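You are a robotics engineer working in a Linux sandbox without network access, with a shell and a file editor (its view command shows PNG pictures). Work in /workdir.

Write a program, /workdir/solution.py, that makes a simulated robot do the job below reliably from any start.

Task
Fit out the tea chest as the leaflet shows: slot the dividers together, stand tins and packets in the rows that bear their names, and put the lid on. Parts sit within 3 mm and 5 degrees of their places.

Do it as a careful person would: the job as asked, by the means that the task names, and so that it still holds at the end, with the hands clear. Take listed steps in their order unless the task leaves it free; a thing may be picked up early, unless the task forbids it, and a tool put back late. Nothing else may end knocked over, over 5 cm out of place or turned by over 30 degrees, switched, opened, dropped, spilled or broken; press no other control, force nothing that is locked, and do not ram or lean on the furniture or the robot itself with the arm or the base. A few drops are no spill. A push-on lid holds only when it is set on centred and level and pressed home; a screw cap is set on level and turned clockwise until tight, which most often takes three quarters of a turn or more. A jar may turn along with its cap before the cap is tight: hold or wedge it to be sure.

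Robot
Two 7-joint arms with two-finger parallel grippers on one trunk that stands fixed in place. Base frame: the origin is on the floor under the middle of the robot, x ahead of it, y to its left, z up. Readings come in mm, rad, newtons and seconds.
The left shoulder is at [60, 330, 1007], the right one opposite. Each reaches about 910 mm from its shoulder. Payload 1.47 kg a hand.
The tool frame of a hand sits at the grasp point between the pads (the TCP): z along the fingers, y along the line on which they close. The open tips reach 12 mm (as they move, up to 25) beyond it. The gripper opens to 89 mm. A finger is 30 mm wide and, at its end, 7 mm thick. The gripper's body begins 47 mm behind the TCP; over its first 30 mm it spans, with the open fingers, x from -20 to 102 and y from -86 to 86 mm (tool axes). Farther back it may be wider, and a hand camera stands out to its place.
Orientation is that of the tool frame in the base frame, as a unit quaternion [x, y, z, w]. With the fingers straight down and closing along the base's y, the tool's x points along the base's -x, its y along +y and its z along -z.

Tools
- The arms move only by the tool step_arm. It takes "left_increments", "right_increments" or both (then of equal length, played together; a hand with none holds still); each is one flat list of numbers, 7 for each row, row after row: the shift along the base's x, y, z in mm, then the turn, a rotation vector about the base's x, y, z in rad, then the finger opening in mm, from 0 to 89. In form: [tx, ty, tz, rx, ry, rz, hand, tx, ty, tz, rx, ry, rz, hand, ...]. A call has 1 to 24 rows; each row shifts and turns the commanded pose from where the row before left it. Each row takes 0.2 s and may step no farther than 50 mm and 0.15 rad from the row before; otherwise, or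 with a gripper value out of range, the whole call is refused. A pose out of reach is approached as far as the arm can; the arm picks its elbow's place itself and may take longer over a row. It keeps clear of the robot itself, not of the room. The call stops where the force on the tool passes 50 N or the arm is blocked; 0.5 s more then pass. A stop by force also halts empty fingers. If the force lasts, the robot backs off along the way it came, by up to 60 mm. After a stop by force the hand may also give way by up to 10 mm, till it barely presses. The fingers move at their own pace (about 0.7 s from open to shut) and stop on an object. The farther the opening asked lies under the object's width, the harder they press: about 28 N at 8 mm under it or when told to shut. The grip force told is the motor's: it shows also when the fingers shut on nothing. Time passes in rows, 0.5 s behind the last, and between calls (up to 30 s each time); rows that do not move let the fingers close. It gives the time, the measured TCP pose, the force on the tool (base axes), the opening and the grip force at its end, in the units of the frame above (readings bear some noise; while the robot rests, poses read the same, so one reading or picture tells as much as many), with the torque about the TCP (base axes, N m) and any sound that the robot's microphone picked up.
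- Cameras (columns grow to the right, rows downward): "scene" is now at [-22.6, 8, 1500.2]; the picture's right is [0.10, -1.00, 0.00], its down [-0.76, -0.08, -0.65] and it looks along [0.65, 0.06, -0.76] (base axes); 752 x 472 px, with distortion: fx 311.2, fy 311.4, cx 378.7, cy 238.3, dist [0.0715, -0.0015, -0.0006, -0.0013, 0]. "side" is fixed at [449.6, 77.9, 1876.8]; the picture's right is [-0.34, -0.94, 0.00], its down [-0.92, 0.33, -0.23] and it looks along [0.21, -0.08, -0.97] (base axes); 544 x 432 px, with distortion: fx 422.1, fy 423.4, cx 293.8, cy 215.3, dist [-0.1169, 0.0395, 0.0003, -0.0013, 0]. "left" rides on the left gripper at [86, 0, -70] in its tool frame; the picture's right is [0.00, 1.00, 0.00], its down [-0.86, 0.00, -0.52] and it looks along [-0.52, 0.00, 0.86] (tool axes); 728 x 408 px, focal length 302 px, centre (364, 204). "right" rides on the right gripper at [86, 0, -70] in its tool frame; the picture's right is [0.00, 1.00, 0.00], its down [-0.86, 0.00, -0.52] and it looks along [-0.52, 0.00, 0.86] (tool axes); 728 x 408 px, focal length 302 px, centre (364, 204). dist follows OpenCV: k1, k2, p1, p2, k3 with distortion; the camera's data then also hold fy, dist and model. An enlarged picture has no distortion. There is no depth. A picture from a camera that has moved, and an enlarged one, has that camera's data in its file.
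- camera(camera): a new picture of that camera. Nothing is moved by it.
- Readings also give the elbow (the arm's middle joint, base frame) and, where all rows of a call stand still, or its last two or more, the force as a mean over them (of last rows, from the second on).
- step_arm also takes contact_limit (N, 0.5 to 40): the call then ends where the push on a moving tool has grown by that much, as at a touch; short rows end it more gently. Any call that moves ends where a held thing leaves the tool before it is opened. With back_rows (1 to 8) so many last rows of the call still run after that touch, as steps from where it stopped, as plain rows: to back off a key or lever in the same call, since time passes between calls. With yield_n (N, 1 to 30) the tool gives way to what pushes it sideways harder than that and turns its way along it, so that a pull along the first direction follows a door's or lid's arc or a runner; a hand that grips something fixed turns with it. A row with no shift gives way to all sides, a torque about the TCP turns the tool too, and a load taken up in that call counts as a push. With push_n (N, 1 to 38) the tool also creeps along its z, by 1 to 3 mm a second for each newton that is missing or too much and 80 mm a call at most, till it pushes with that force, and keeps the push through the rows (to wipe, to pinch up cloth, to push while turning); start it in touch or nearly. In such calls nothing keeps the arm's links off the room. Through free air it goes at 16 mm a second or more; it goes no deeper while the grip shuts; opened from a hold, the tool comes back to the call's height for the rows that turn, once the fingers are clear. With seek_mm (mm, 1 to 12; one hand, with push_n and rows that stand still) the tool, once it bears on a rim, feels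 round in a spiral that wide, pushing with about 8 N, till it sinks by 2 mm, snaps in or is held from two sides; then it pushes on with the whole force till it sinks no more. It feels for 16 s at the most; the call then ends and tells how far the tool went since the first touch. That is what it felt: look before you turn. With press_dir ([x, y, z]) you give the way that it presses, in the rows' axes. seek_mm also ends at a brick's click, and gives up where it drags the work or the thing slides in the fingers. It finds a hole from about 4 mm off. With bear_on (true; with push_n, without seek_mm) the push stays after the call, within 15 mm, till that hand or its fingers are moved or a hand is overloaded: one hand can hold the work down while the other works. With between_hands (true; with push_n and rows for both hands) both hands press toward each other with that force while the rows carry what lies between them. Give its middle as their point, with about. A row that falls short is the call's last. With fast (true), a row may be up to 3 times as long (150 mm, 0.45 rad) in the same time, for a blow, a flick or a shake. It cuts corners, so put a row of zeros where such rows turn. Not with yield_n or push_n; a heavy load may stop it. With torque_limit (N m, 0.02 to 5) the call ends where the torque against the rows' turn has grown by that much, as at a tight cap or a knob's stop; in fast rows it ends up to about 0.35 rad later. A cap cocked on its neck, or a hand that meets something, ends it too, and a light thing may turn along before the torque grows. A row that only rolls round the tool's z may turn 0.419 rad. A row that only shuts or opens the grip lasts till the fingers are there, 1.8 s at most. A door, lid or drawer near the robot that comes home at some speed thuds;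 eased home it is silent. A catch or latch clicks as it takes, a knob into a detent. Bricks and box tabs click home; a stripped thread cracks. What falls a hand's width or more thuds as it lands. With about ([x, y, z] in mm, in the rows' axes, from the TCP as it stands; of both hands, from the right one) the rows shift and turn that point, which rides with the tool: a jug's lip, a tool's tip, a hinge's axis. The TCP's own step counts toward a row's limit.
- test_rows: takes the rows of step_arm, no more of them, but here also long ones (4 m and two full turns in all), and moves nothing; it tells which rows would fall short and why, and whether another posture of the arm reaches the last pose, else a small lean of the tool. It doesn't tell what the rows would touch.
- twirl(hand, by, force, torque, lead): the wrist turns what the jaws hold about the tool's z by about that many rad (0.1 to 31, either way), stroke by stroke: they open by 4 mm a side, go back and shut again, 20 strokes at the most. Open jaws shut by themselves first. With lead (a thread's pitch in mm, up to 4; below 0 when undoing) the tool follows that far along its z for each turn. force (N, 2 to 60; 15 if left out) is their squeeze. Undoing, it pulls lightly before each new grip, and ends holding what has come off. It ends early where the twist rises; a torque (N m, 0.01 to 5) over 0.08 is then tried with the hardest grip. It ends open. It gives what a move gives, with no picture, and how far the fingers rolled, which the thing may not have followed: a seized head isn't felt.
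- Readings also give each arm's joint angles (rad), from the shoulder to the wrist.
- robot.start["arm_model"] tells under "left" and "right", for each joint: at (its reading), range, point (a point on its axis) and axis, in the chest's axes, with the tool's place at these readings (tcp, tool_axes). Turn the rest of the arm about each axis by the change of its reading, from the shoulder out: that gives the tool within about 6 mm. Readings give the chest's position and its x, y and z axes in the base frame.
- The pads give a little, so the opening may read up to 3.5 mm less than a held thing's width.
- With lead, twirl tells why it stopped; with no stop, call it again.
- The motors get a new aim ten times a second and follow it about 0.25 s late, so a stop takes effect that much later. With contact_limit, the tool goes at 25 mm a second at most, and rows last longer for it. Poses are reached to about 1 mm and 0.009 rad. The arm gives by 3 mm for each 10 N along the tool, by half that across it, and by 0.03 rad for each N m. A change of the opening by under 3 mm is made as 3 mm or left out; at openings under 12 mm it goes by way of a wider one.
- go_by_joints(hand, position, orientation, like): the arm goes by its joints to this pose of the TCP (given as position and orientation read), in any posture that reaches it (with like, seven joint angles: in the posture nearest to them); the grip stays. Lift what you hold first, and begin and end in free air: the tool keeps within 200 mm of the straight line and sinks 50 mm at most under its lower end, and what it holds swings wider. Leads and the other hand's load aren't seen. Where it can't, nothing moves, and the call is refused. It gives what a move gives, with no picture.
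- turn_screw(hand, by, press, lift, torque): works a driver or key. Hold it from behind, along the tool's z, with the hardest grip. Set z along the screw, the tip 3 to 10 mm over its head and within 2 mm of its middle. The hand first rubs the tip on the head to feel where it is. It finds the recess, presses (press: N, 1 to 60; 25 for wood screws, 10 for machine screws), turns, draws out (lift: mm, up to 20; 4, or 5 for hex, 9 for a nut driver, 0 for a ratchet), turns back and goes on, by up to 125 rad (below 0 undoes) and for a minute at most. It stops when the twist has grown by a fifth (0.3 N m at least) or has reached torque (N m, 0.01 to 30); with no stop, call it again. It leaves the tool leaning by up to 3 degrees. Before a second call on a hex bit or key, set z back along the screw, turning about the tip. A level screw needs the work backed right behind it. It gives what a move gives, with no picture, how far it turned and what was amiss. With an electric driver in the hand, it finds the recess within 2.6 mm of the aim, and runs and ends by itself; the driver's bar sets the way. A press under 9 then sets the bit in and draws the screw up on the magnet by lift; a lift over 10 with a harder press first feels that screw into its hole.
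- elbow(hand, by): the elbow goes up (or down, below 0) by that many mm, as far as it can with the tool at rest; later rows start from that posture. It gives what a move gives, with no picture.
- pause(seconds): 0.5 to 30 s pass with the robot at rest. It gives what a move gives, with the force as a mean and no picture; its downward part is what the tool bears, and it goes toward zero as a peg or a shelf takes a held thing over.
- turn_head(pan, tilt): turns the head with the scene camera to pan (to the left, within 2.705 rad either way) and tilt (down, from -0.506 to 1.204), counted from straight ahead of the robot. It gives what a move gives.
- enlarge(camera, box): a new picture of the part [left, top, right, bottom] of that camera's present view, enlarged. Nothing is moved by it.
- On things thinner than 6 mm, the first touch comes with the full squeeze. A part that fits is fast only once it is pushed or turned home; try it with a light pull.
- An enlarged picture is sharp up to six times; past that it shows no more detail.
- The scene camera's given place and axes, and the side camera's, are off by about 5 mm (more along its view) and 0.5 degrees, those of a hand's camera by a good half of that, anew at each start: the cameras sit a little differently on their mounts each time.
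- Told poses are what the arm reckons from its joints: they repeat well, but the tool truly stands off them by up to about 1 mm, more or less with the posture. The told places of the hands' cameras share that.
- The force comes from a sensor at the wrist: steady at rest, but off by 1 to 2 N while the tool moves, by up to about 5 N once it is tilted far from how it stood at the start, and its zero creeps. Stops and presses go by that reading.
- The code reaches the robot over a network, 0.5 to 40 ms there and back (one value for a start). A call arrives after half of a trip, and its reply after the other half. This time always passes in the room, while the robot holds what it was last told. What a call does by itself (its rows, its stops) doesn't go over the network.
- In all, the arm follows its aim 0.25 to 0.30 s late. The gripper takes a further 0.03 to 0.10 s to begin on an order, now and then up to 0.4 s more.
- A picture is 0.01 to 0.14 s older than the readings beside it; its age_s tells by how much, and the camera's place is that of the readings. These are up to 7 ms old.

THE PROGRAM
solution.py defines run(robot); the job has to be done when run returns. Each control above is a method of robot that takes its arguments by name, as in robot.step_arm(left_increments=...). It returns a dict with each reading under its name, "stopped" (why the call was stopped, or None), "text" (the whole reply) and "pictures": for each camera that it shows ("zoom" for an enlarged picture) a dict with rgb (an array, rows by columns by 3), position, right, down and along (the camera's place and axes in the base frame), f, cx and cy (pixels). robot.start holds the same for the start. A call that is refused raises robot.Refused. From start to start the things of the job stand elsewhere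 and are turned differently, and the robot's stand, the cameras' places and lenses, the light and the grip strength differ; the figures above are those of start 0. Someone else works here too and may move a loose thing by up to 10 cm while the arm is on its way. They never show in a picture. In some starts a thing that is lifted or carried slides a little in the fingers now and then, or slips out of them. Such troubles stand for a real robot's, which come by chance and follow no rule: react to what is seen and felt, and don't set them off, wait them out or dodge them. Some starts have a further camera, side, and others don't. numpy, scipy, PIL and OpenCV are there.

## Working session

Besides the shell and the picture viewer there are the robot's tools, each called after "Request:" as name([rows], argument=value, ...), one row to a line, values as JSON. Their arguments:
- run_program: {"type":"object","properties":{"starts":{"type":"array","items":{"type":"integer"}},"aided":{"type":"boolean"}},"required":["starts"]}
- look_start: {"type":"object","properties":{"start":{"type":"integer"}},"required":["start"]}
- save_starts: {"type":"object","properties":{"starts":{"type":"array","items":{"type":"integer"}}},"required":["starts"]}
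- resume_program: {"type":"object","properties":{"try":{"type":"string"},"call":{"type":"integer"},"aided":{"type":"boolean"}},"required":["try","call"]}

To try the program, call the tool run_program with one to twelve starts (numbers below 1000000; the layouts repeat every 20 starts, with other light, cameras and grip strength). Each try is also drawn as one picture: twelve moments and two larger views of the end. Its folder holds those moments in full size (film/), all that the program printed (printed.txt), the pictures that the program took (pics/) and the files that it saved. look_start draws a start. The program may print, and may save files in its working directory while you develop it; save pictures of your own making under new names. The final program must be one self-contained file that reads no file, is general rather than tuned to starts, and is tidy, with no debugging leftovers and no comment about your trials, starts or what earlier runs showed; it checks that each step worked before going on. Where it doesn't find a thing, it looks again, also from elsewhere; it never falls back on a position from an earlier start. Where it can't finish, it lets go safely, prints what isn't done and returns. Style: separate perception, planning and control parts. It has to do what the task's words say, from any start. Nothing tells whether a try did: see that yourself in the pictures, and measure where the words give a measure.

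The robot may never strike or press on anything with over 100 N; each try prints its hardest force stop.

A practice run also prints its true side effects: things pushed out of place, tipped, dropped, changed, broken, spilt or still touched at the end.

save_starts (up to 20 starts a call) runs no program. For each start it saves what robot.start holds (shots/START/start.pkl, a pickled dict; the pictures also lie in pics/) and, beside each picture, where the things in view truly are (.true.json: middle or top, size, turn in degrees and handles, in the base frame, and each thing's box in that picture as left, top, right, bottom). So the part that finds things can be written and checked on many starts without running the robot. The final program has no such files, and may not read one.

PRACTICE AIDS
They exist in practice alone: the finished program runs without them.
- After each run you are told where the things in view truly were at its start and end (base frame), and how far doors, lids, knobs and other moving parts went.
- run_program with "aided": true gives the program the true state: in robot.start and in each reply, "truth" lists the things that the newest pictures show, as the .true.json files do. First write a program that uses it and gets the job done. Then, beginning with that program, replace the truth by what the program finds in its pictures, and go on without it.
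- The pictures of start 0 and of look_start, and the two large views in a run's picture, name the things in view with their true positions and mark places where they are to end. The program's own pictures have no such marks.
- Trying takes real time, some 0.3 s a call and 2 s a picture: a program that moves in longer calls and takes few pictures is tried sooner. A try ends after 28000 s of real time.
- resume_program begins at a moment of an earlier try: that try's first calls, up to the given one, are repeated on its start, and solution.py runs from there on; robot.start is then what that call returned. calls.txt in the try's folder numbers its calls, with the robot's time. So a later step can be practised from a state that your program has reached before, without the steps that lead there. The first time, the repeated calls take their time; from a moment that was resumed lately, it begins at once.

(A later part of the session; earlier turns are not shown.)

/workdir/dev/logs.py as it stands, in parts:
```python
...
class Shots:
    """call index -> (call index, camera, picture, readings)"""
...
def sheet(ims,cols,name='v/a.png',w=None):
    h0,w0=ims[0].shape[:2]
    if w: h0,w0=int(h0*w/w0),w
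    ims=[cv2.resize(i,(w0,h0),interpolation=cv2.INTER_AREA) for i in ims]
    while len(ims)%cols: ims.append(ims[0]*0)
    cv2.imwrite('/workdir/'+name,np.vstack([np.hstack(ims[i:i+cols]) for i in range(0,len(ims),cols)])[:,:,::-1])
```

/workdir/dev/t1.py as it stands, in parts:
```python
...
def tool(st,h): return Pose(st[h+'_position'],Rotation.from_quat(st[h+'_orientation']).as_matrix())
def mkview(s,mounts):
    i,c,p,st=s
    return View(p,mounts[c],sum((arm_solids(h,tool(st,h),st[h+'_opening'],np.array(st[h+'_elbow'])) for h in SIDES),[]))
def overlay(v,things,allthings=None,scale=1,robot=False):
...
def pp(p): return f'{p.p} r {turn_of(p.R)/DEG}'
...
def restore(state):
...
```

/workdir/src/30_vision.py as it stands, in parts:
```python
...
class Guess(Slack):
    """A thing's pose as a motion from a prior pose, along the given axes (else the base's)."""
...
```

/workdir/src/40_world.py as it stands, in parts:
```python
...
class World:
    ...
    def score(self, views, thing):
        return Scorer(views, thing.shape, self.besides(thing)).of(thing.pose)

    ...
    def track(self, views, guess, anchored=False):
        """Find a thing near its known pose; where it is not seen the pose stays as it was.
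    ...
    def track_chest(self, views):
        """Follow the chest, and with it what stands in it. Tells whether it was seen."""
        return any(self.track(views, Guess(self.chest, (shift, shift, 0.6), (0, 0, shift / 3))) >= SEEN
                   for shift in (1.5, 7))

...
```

View /workdir/runs/009_start100/film.png

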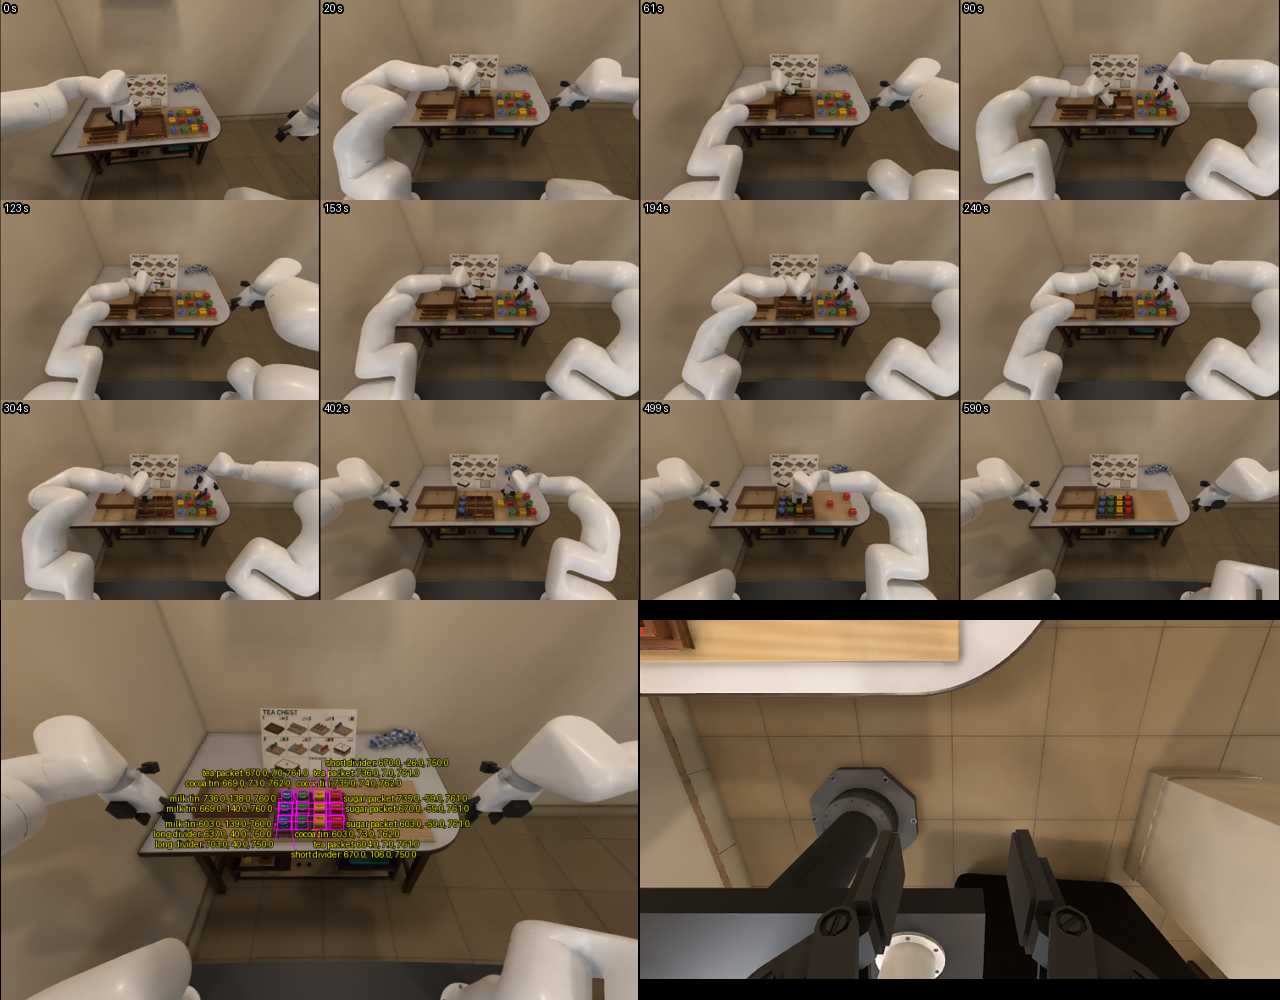

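```bash
cd /workdir; ./nt 009_start101 268 345
```

```text
[268] l t322 n1 [0. 0. 0.] -> [735. 137.9 789.6] F [0. 0.3 0. ] op 53.9 
[269] l t323 n3 [0. 0. 30.8] -> [734.8 138.3 820.1] F [0. 0.4 -0.3] op 53.9 
[270] track chest n1 0.65 [669.2 39.2 727.5] yaw -0.1 up [-0. -0.] d [-0.2 -0.2 -0.7] [0. 0. 0.] 
[270] track milk t n1 0.62 [736.3 137.4 759.7] yaw -0.1 up [-0. -0.] d [0.9 -0.7 0.2] [-0. -0. -0.] | [-0.3 0.6 0.3] yaw -91.0 tilt 0
[270] FILLED misfit [0.39, 151.23, 100.25]
[270] FILL milk tin [0. 99. 32.] cpu 36
[271] l t327 n13 [-304.8 281.7 179.9] -> [431.5 419.4 1000.7] F [0. 0.3 0. ] op 53.9 
[272] r t332 n18 [337.8 258.4 -192.7] -> [767.7 -161.5 807.4] F [-0.2 -0.2 -0.1] op 64.0 
[273] track milk t n1 0.74 [768.4 -159.9 752.3] yaw 0.0 up [-0. 0.] d [-0.5 0.8 0. ] [0. -0. 0.] | [0.6 -0.1 -0.3] yaw -90.0 tilt 0
[273] approach True
[274] r t333 n1 [-0.4 1.3 0. ] -> [768.2 -160.4 807.5] F [0.1 -0.2 0.3] op 64.0 
[275] r t334 n5 [-0.9 0.2 -22.5] -> [766.8 -161. 784.4] F [0. -0.3 0.2] op 64.0 
[276] r t335 n1 [0.5 0.8 0.6] -> [766.9 -159.6 785.9] F [0. -0.2 0.2] op 64.0 
[277] r t336 n1 [0. 0. 0.] -> [767. -159.5 786. ] F [0.2 0.3 0.2] op 46.4 
[277] take None
[278] r t340 n16 [-99. 298.1 45.1] -> [667.9 138.6 830.6] F [0. 0.1 -1.2] op 46.4 [669.3 138.2 796.9] yaw 0.0 up [-0. 0.] | [0.7 -0.2 0.1] yaw -90.0 tilt 0
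[279] track chest n1 0.65 [668.3 39.5 727.8] yaw -0.2 up [-0. -0.] d [-0.9 0.2 0.3] [0. -0. -0.1] 
[279] track milk t n1 0.70 [667. 137.3 796.1] yaw 0.0 up [3.9 1. ] d [-1.5 0.3 0.8] [0.1 -4.1 -0.1] | [3. 0.7 0.9] yaw -90.0 tilt 0
[280] r t342 n5 [-0.8 0.6 -31.3] -> [668.1 138.3 799.7] F [0. -0.2 -0.7] op 46.4 [669.6 137.8 765.2] yaw -0.3 up [0. -0.3] | [3.4 0.2 0.8] yaw -90.0 tilt 4
[281] r t342 n1 [-1. 0.9 -0.4] -> [666.6 139.3 798.6] F [0. 0. -0.9] op 46.4 [668.1 138.8 764.1] yaw -0.3 up [0. -0.3] | [3.9 1.2 0.9] yaw -90.0 tilt 4
[282] r t343 n1 [0.5 -0.1 0.7] -> [666.6 139.5 799.5] F [0. -0.1 -0.9] op 46.4 [668.1 138.7 765. ] yaw -0.1 up [-0. 0.2] | [3.9 0.3 1. ] yaw -90.0 tilt 4
[283] r t345 n4 [0.5 -0.3 -6.2] -> [667.6 139. 794.7] F [-0.4 -0.1 1.2] op 46.4 [669.1 138.2 760.2] yaw -0.3 up [0.1 0.2] | [2.9 0.8 0.8] yaw -90.0 tilt 4
[284] r t346 n1 [0. 0. 0.] -> [667.6 139. 792.8] F [0. 0.1 0.1] op 53.7 
[285] r t347 n3 [0. 0. 29.2] -> [667.4 138.9 822.6] F [0.2 -0.1 0.2] op 53.7 
[286] track chest n1 0.68 [667.7 39.7 727.8] yaw -0.2 up [-0. -0.] d [-0.6 0.2 0. ] [0. 0. 0.] 
[286] track milk t n1 0.66 [671.1 138.8 759.8] yaw -0.2 up [-0. -0.] d [3.1 0.1 0. ] [-0. -0. -0.] | [0.9 0.2 0.2] yaw -89.0 tilt 0
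[286] FILLED misfit [22.32, 150.51, 1.04]
[286] FILL milk tin [0. 99. 32.] cpu 36
[287] r t349 n5 [2.6 -0.4 -7.7] -> [669.8 137.9 814.6] F [-0.1 -0.2 0.1] op 63.6 
[288] track chest n1 0.68 [667.8 39.7 727.8] yaw -0.2 up [-0. -0.] d [0.2 0.1 0. ] [0. -0. -0.] 
[288] track milk t n1 0.62 [671.1 140. 759.8] yaw -0.2 up [-0. -0.] d [-0.2 1.2 -0. ] [0. -0. -0.] | [0.9 -1. 0.2] yaw -89.0 tilt 0
[288] approach True
[289] r t350 n1 [0.2 1.8 0.3] -> [670.7 140.4 814.6] F [0. 0.1 -0.1] op 63.6 
[290] r t352 n5 [-0.7 -0.7 -22.1] -> [669.9 140.3 793. ] F [0. 0. 0.2] op 63.6 
[291] r t353 n1 [0.1 -0.6 -0.5] -> [669.3 139.7 792.2] F [0.1 0. 0. ] op 63.6 
[292] r t354 n1 [0. 0. 0.] -> [669.8 139.7 792.5] F [-0.2 -0.4 0.2] op 46.4 
[292] take None
[293] r t355 n4 [-3.1 -1.3 38. ] -> [666.9 138. 830. ] F [-0.2 0. -0.9] op 46.4 [668.2 138.3 797.3] yaw -0.2 up [-0. -0.] | [0.8 -0.3 -0.3] yaw -89.0 tilt 0
[294] track chest n1 0.70 [667.7 39.8 727.9] yaw -0.2 up [-0. -0.] d [-0.2 0. 0.1] [0. -0. 0.] 
[294] track milk t n1 0.71 [665.6 136.8 796.4] yaw -0.1 up [3.8 1.5] d [-2.1 0.7 0.7] [-0.4 -4.1 -0.3] | [3.4 1.2 0.6] yaw -89.0 tilt 0
[295] r t357 n5 [0.2 1.1 -31.5] -> [666.7 139.5 799.3] F [-0.1 0. -0.9] op 46.4 [667.7 139.1 765.7] yaw -0.5 up [0. 0.1] | [4.3 0.9 1.3] yaw -89.0 tilt 4
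[296] r t358 n1 [0.4 -0.4 -0.8] -> [667.1 138.6 798.1] F [0. 0.1 -0.7] op 46.4 [668. 138.2 764.5] yaw -0.0 up [0.1 0.1] | [4. 0.8 0.5] yaw -89.0 tilt 4
[297] r t359 n3 [-0. 0.5 -5.6] -> [667.2 139.6 794.1] F [0.1 0.8 1.3] op 46.4 [668.1 139.4 760.5] yaw -0.3 up [0.1 -0.3] | [3.9 0.6 1.5] yaw -89.0 tilt 4
[298] r t360 n1 [0. 0. 0.] -> [667.3 139.6 791.9] F [-0.2 0.1 0. ] op 54.3 
[299] r t361 n3 [0. 0. 30.8] -> [667.2 139.3 823.3] F [-0.1 -0.2 0. ] op 54.3 
[300] track chest n1 0.69 [667.4 39.8 727.6] yaw -0.2 up [-0. -0.] d [-0.3 0. -0.3] [0. -0. 0.] 
[300] track milk t n1 0.63 [670.4 140. 759.7] yaw -0.2 up [-0. -0.] d [2.7 1.2 0.1] [-0. 0. 0.] | [1.6 0. 0.3] yaw -88.0 tilt 0
[300] FILLED misfit [22.32, 150.56, 0.98]
[300] FILL milk tin [0. 99. 32.] cpu 37
[301] r t363 n5 [2.1 0.4 -8.6] -> [669.4 139.2 815.3] F [-0.2 -0.2 0.2] op 63.6 
[302] track chest n1 0.69 [667.8 39.4 727.9] yaw -0.2 up [-0. -0.] d [0.4 -0.4 0.3] [0. -0. -0.] 
[302] track milk t n1 0.62 [671.1 139.7 759.9] yaw -0.2 up [-0. -0.] d [0.3 0.1 -0. ] [-0. -0. 0.] | [0.9 0.3 0.1] yaw -88.0 tilt 0
[302] approach True
[303] r t364 n1 [0.6 0.2 -0.3] -> [670. 140.7 814.2] F [-0.3 0. -0.2] op 63.6 
[304] r t366 n5 [-0. -1.3 -21.6] -> [670.3 137.6 792.5] F [-0.2 -0.1 0. ] op 63.6 
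[305] r t367 n1 [-0.3 1.8 0.1] -> [669.2 140.6 792.7] F [-0.2 0. 0.1] op 63.6 
[306] r t368 n1 [0. 0. 0.] -> [669.3 140.3 792.8] F [0. -0.3 0.1] op 46.4 
[306] take None
[307] r t369 n4 [-3.3 -0.9 37.7] -> [666. 139.5 830.1] F [0. -0.1 -1.1] op 46.4 [667.7 138.9 797.2] yaw -0.2 up [0.1 0. ] | [1.3 0.1 -0.2] yaw -88.0 tilt 0
[308] track chest n1 0.67 [668.3 39.7 727.8] yaw -0.2 up [-0. -0.] d [0.4 0.3 -0. ] [0. -0. -0.] 
[308] track milk t n1 0.71 [665.5 138.3 796.2] yaw -0.2 up [3.9 1.5] d [-1.5 -0.1 0.9] [-0.5 -4.1 -0.2] | [3.5 0.7 0.8] yaw -88.0 tilt 0
[309] r t371 n5 [0.8 -0.5 -31.4] -> [667.6 139.1 798.7] F [0.1 -0.1 -1. ] op 46.4 [669.6 138.8 764.9] yaw -0.2 up [-0.2 0. ] | [3.4 1.2 1.1] yaw -88.0 tilt 4
[310] r t372 n1 [-0.8 -0.1 -0. ] -> [666.6 139. 799.3] F [0.1 -0.2 -1.1] op 46.4 [668.6 138.7 765.5] yaw -0.1 up [-0.2 0.1] | [3.4 1.3 1.5] yaw -88.0 tilt 4
[311] r t373 n4 [0.2 -0. -6.6] -> [667.3 139. 793.9] F [0.3 -0.3 2.2] op 46.4 [668.9 138.7 760. ] yaw -0.2 up [0.4 0. ] | [3.1 1.3 1. ] yaw -88.0 tilt 4
[312] r t374 n1 [0. 0. 0.] -> [666.4 139. 792.3] F [0.1 0. 0. ] op 54.3 
[313] r t376 n3 [0. 0. 29.8] -> [666.5 138.5 821.4] F [-0.3 0.1 -0.4] op 54.3 
[314] track chest n1 0.69 [667.6 39.9 727.9] yaw -0.2 up [-0. -0.] d [-0.6 0.2 0.1] [0. 0. 0.] 
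[314] track milk t n1 0.60 [670.9 139.6 760. ] yaw -0.2 up [-0. -0.] d [2.9 0.7 0. ] [-0. -0. -0.] | [1.1 0.4 0. ] yaw -87.0 tilt 0
[314] FILLED misfit [22.32, 150.58, 0.99]
[314] FILL milk tin [0. 99. 32.] cpu 38
[315] r t378 n5 [3.3 0.8 -6.4] -> [669.9 139.7 815.9] F [0.2 0.2 0.1] op 64.5 
[316] track chest n1 0.69 [667.7 39.4 727.5] yaw -0.2 up [-0. -0.] d [0. -0.5 -0.4] [0. -0. 0.] 
[316] track milk t n1 0.62 [670.7 140.3 759.6] yaw -0.2 up [-0. -0.] d [-0.2 1.2 0. ] [0. -0. 0.] | [1.3 -0.3 0.4] yaw -87.0 tilt 0
[316] approach True
[317] r t379 n1 [-0.3 0.3 -1.2] -> [669.6 140.1 813.9] F [0.2 -0.3 -0.1] op 64.5 
[318] r t380 n5 [0. -0.1 -21.6] -> [669.6 139.2 792.9] F [0.1 -0.1 0.1] op 64.5 
[319] r t381 n1 [0. 0.8 -0.6] -> [669.9 140.4 792.4] F [0.1 -0.3 -0.3] op 64.5 
[320] r t382 n1 [0. 0. 0.] -> [669.9 140.4 792.2] F [0.1 0. 0.1] op 46.0 
[320] take None
[321] r t383 n4 [-2.7 -1.4 38.3] -> [666.5 139.1 830.7] F [0.1 0.2 -0.7] op 46.0 [667.3 139. 798.1] yaw -0.2 up [-0. -0.] | [1.7 0. -0.1] yaw -87.0 tilt 0
[322] track chest n1 0.69 [667.9 39.7 727.6] yaw -0.2 up [-0. -0.] d [0.3 0.4 0.1] [0. -0. -0.] 
[322] track milk t n1 0.72 [665.1 137.8 797.4] yaw -0.1 up [3.8 1.4] d [-1.6 0.4 0.6] [-0.3 -4.1 -0.2] | [3.9 1.2 0.6] yaw -87.0 tilt 0
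[323] r t385 n5 [1.1 0.1 -32.8] -> [668. 139.2 797.4] F [-0.2 0.2 -0.5] op 46.0 [668.7 138.7 764.1] yaw -0.5 up [0.2 -0. ] | [4.3 0.3 0.9] yaw -87.0 tilt 4
[324] r t386 n3 [-0.4 0. -5.5] -> [668.2 139.7 793.7] F [-0.2 -0.2 2.4] op 46.0 [669.2 139.2 760.4] yaw -0.1 up [-0.3 0.1] | [3.8 0.8 0.6] yaw -87.0 tilt 4
[325] r t387 n1 [0. 0. 0.] -> [668.2 139.1 792.4] F [0. 0.2 0.1] op 54.3 
[326] r t388 n3 [0. 0. 29.9] -> [667.9 139.8 821.8] F [0.1 0.3 0. ] op 54.3 
[327] track chest n1 0.68 [667.3 39.6 727.8] yaw -0.2 up [-0. -0.] d [-0.6 -0.1 0.2] [0. 0. 0.] 
[327] track milk t n1 0.64 [670.9 139.4 760. ] yaw -0.2 up [-0. -0.] d [3.2 0.7 0.2] [-0. 0. -0.] | [2.1 0.6 0. ] yaw -87.0 tilt 0
[327] FILLED misfit [22.32, 150.49, 1.11]
[327] FILL milk tin [0. 99. 32.] cpu 39
[328] r t391 n5 [1.9 -0.7 -6.8] -> [669.7 138.6 815.4] F [0. 0.5 0.6] op 64.5 
[329] track chest n1 0.69 [668.2 39.6 728.2] yaw -0.2 up [-0. -0.] d [0.9 -0. 0.4] [0. -0. -0.] 
[329] track milk t n1 0.64 [671.8 138.9 760.3] yaw -0.2 up [-0. -0.] d [0.1 -0.4 -0. ] [-0. -0. 0.] | [1.2 1.1 -0.3] yaw -87.0 tilt 0
[329] approach True
[330] r t392 n1 [1. 0. 0.] -> [670.5 138.7 815.2] F [-0.2 0.5 0.2] op 64.5 
[331] r t393 n5 [0.2 -0.1 -22.2] -> [670.4 138.6 793.2] F [0. 0.4 0.4] op 64.5 
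[332] r t394 n1 [0. 0. 0.] -> [670.4 138.4 793.2] F [-0.2 -0.1 -0.2] op 46.0 
[332] take None
[333] r t396 n4 [-4.2 -0.3 37.4] -> [666.1 138.1 830.9] F [0.1 0.1 -1.1] op 46.0 [667.6 138.6 798. ] yaw -0.3 up [-0.1 -0. ] | [1.4 -0.6 -0. ] yaw -87.0 tilt 0
[334] track chest n1 0.67 [667.9 39.7 727.9] yaw -0.2 up [-0. -0.] d [-0.3 0.1 -0.3] [0. -0. -0.] 
[334] track milk t n1 0.77 [666.6 137.9 798.6] yaw -0.3 up [2. -0.2] d [-0.4 0.7 -0.6] [0.7 -2. 0.1] | [2.4 0.1 -0.6] yaw -87.0 tilt 0
[335] r t397 n5 [0.5 0.9 -33.8] -> [667. 139.1 797.4] F [-0.2 -0.1 -1. ] op 46.0 [668.4 138.9 765.1] yaw -0.1 up [0.5 -0.1] | [2.6 0.1 -1.1] yaw -87.0 tilt 2
[336] r t398 n1 [-0.4 -0.1 -0.3] -> [666.6 139. 796.4] F [0.1 -0.3 -1.2] op 46.0 [668.3 138.7 764.2] yaw -0.7 up [-0.1 -0.1] | [2.7 0.3 -1.2] yaw -87.0 tilt 2
[337] r t399 n1 [0. 0. 0.7] -> [666.6 139.3 796.8] F [0.1 -0.1 -1.2] op 46.0 [668.3 139. 764.6] yaw 0.0 up [-0.1 -0.1] | [2.7 -0. -0.6] yaw -87.0 tilt 2
[338] r t400 n3 [0. -0.3 -5.7] -> [666.8 139.4 793.9] F [0.1 -0.2 2.6] op 46.0 [668.5 139.2 761.7] yaw -0.0 up [-0.1 -0.2] | [2.5 -0.2 -0.7] yaw -87.0 tilt 2
[339] r t401 n1 [0. 0. 0.] -> [666.1 139.3 791.5] F [0. -0.1 -0.2] op 54.3 
[340] r t402 n3 [0. 0. 32.3] -> [666.4 139.6 824.4] F [0. 0. -0.2] op 54.3 
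[341] track chest n1 0.68 [667.9 39.7 727.9] yaw -0.2 up [-0. -0.] d [-0. -0. -0.] [0. -0. 0.] 
[341] track milk t n1 0.61 [669.8 138.7 760.1] yaw -0.2 up [-0. -0.] d [1.6 -0.1 0.2] [-0. 0. -0.] | [1.2 0.3 -0.1] yaw -87.0 tilt 0
[341] FILLED misfit [22.32, 150.52, 0.54]
[341] FILL milk tin [-66. 99. 32.] cpu 40
[342] r t406 n15 [16.3 -452.2 -18.7] -> [682.6 -314.1 805.2] F [0. 0. -0.1] op 64.5 
[343] track milk t n1 0.76 [683.7 -312.1 752.5] yaw 0.0 up [-0. 0.] d [0.6 0.4 0.2] [-0. -0. 0.] | [0.3 0.1 -0.5] yaw -90.0 tilt 0
[343] approach True
[344] r t407 n1 [0.7 2. 0.7] -> [683.9 -311.5 805.4] F [0. 0. 0.] op 64.5 
[345] r t409 n5 [-0.6 -0.6 -21.9] -> [682.9 -311.6 783.9] F [-0.1 -0.1 -0.1] op 64.5 
```

```bash
cd /workdir; cat > dev/t7.py <<'E'
exec(open('/workdir/dev/t1.py').read())
run,c=sys.argv[1],int(sys.argv[2])
S=Shots(run); W,m=restore(S.log[c][2]['state']); v=mkview(S[c],m)
print({k:x.value for k,x in m.items()})
W.track_chest([v])
th=[t for t in W.things if t.held][0]; T=tool(S[c][3],S[c][1])
a=overlay(v,[th,W.chest],W.things,2); print(pp(th.pose),W.score([v],th))
g=Guess(th,[2,.4,2],[.7,3,.7],T.R,T((0,0,18))); print(W.track([v],g,True),pp(th.pose))
b=overlay(v,[th,W.chest],W.things,2)
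sheet([a[100:700,300:1150],b[100:700,300:1150]],2)
E
python3 dev/t7.py 009_start101 279
```

```text
{'scene': array([-4.45,  1.79, -2.26,  0.  , -0.  ,  0.01]), 'left': array([ 2.33,  1.43,  0.6 , -0.  , -0.  ,  0.01]), 'right': array([ 2.89,  1.7 , -9.02,  0.  , -0.  ,  0.01])}
[669.28 138.24 796.94] r [-0. -0.  0.] 0.7496685791015625
0.7010674892327724 [667.04 137.29 796.1 ] r [-1.02  3.94  0.05]
```

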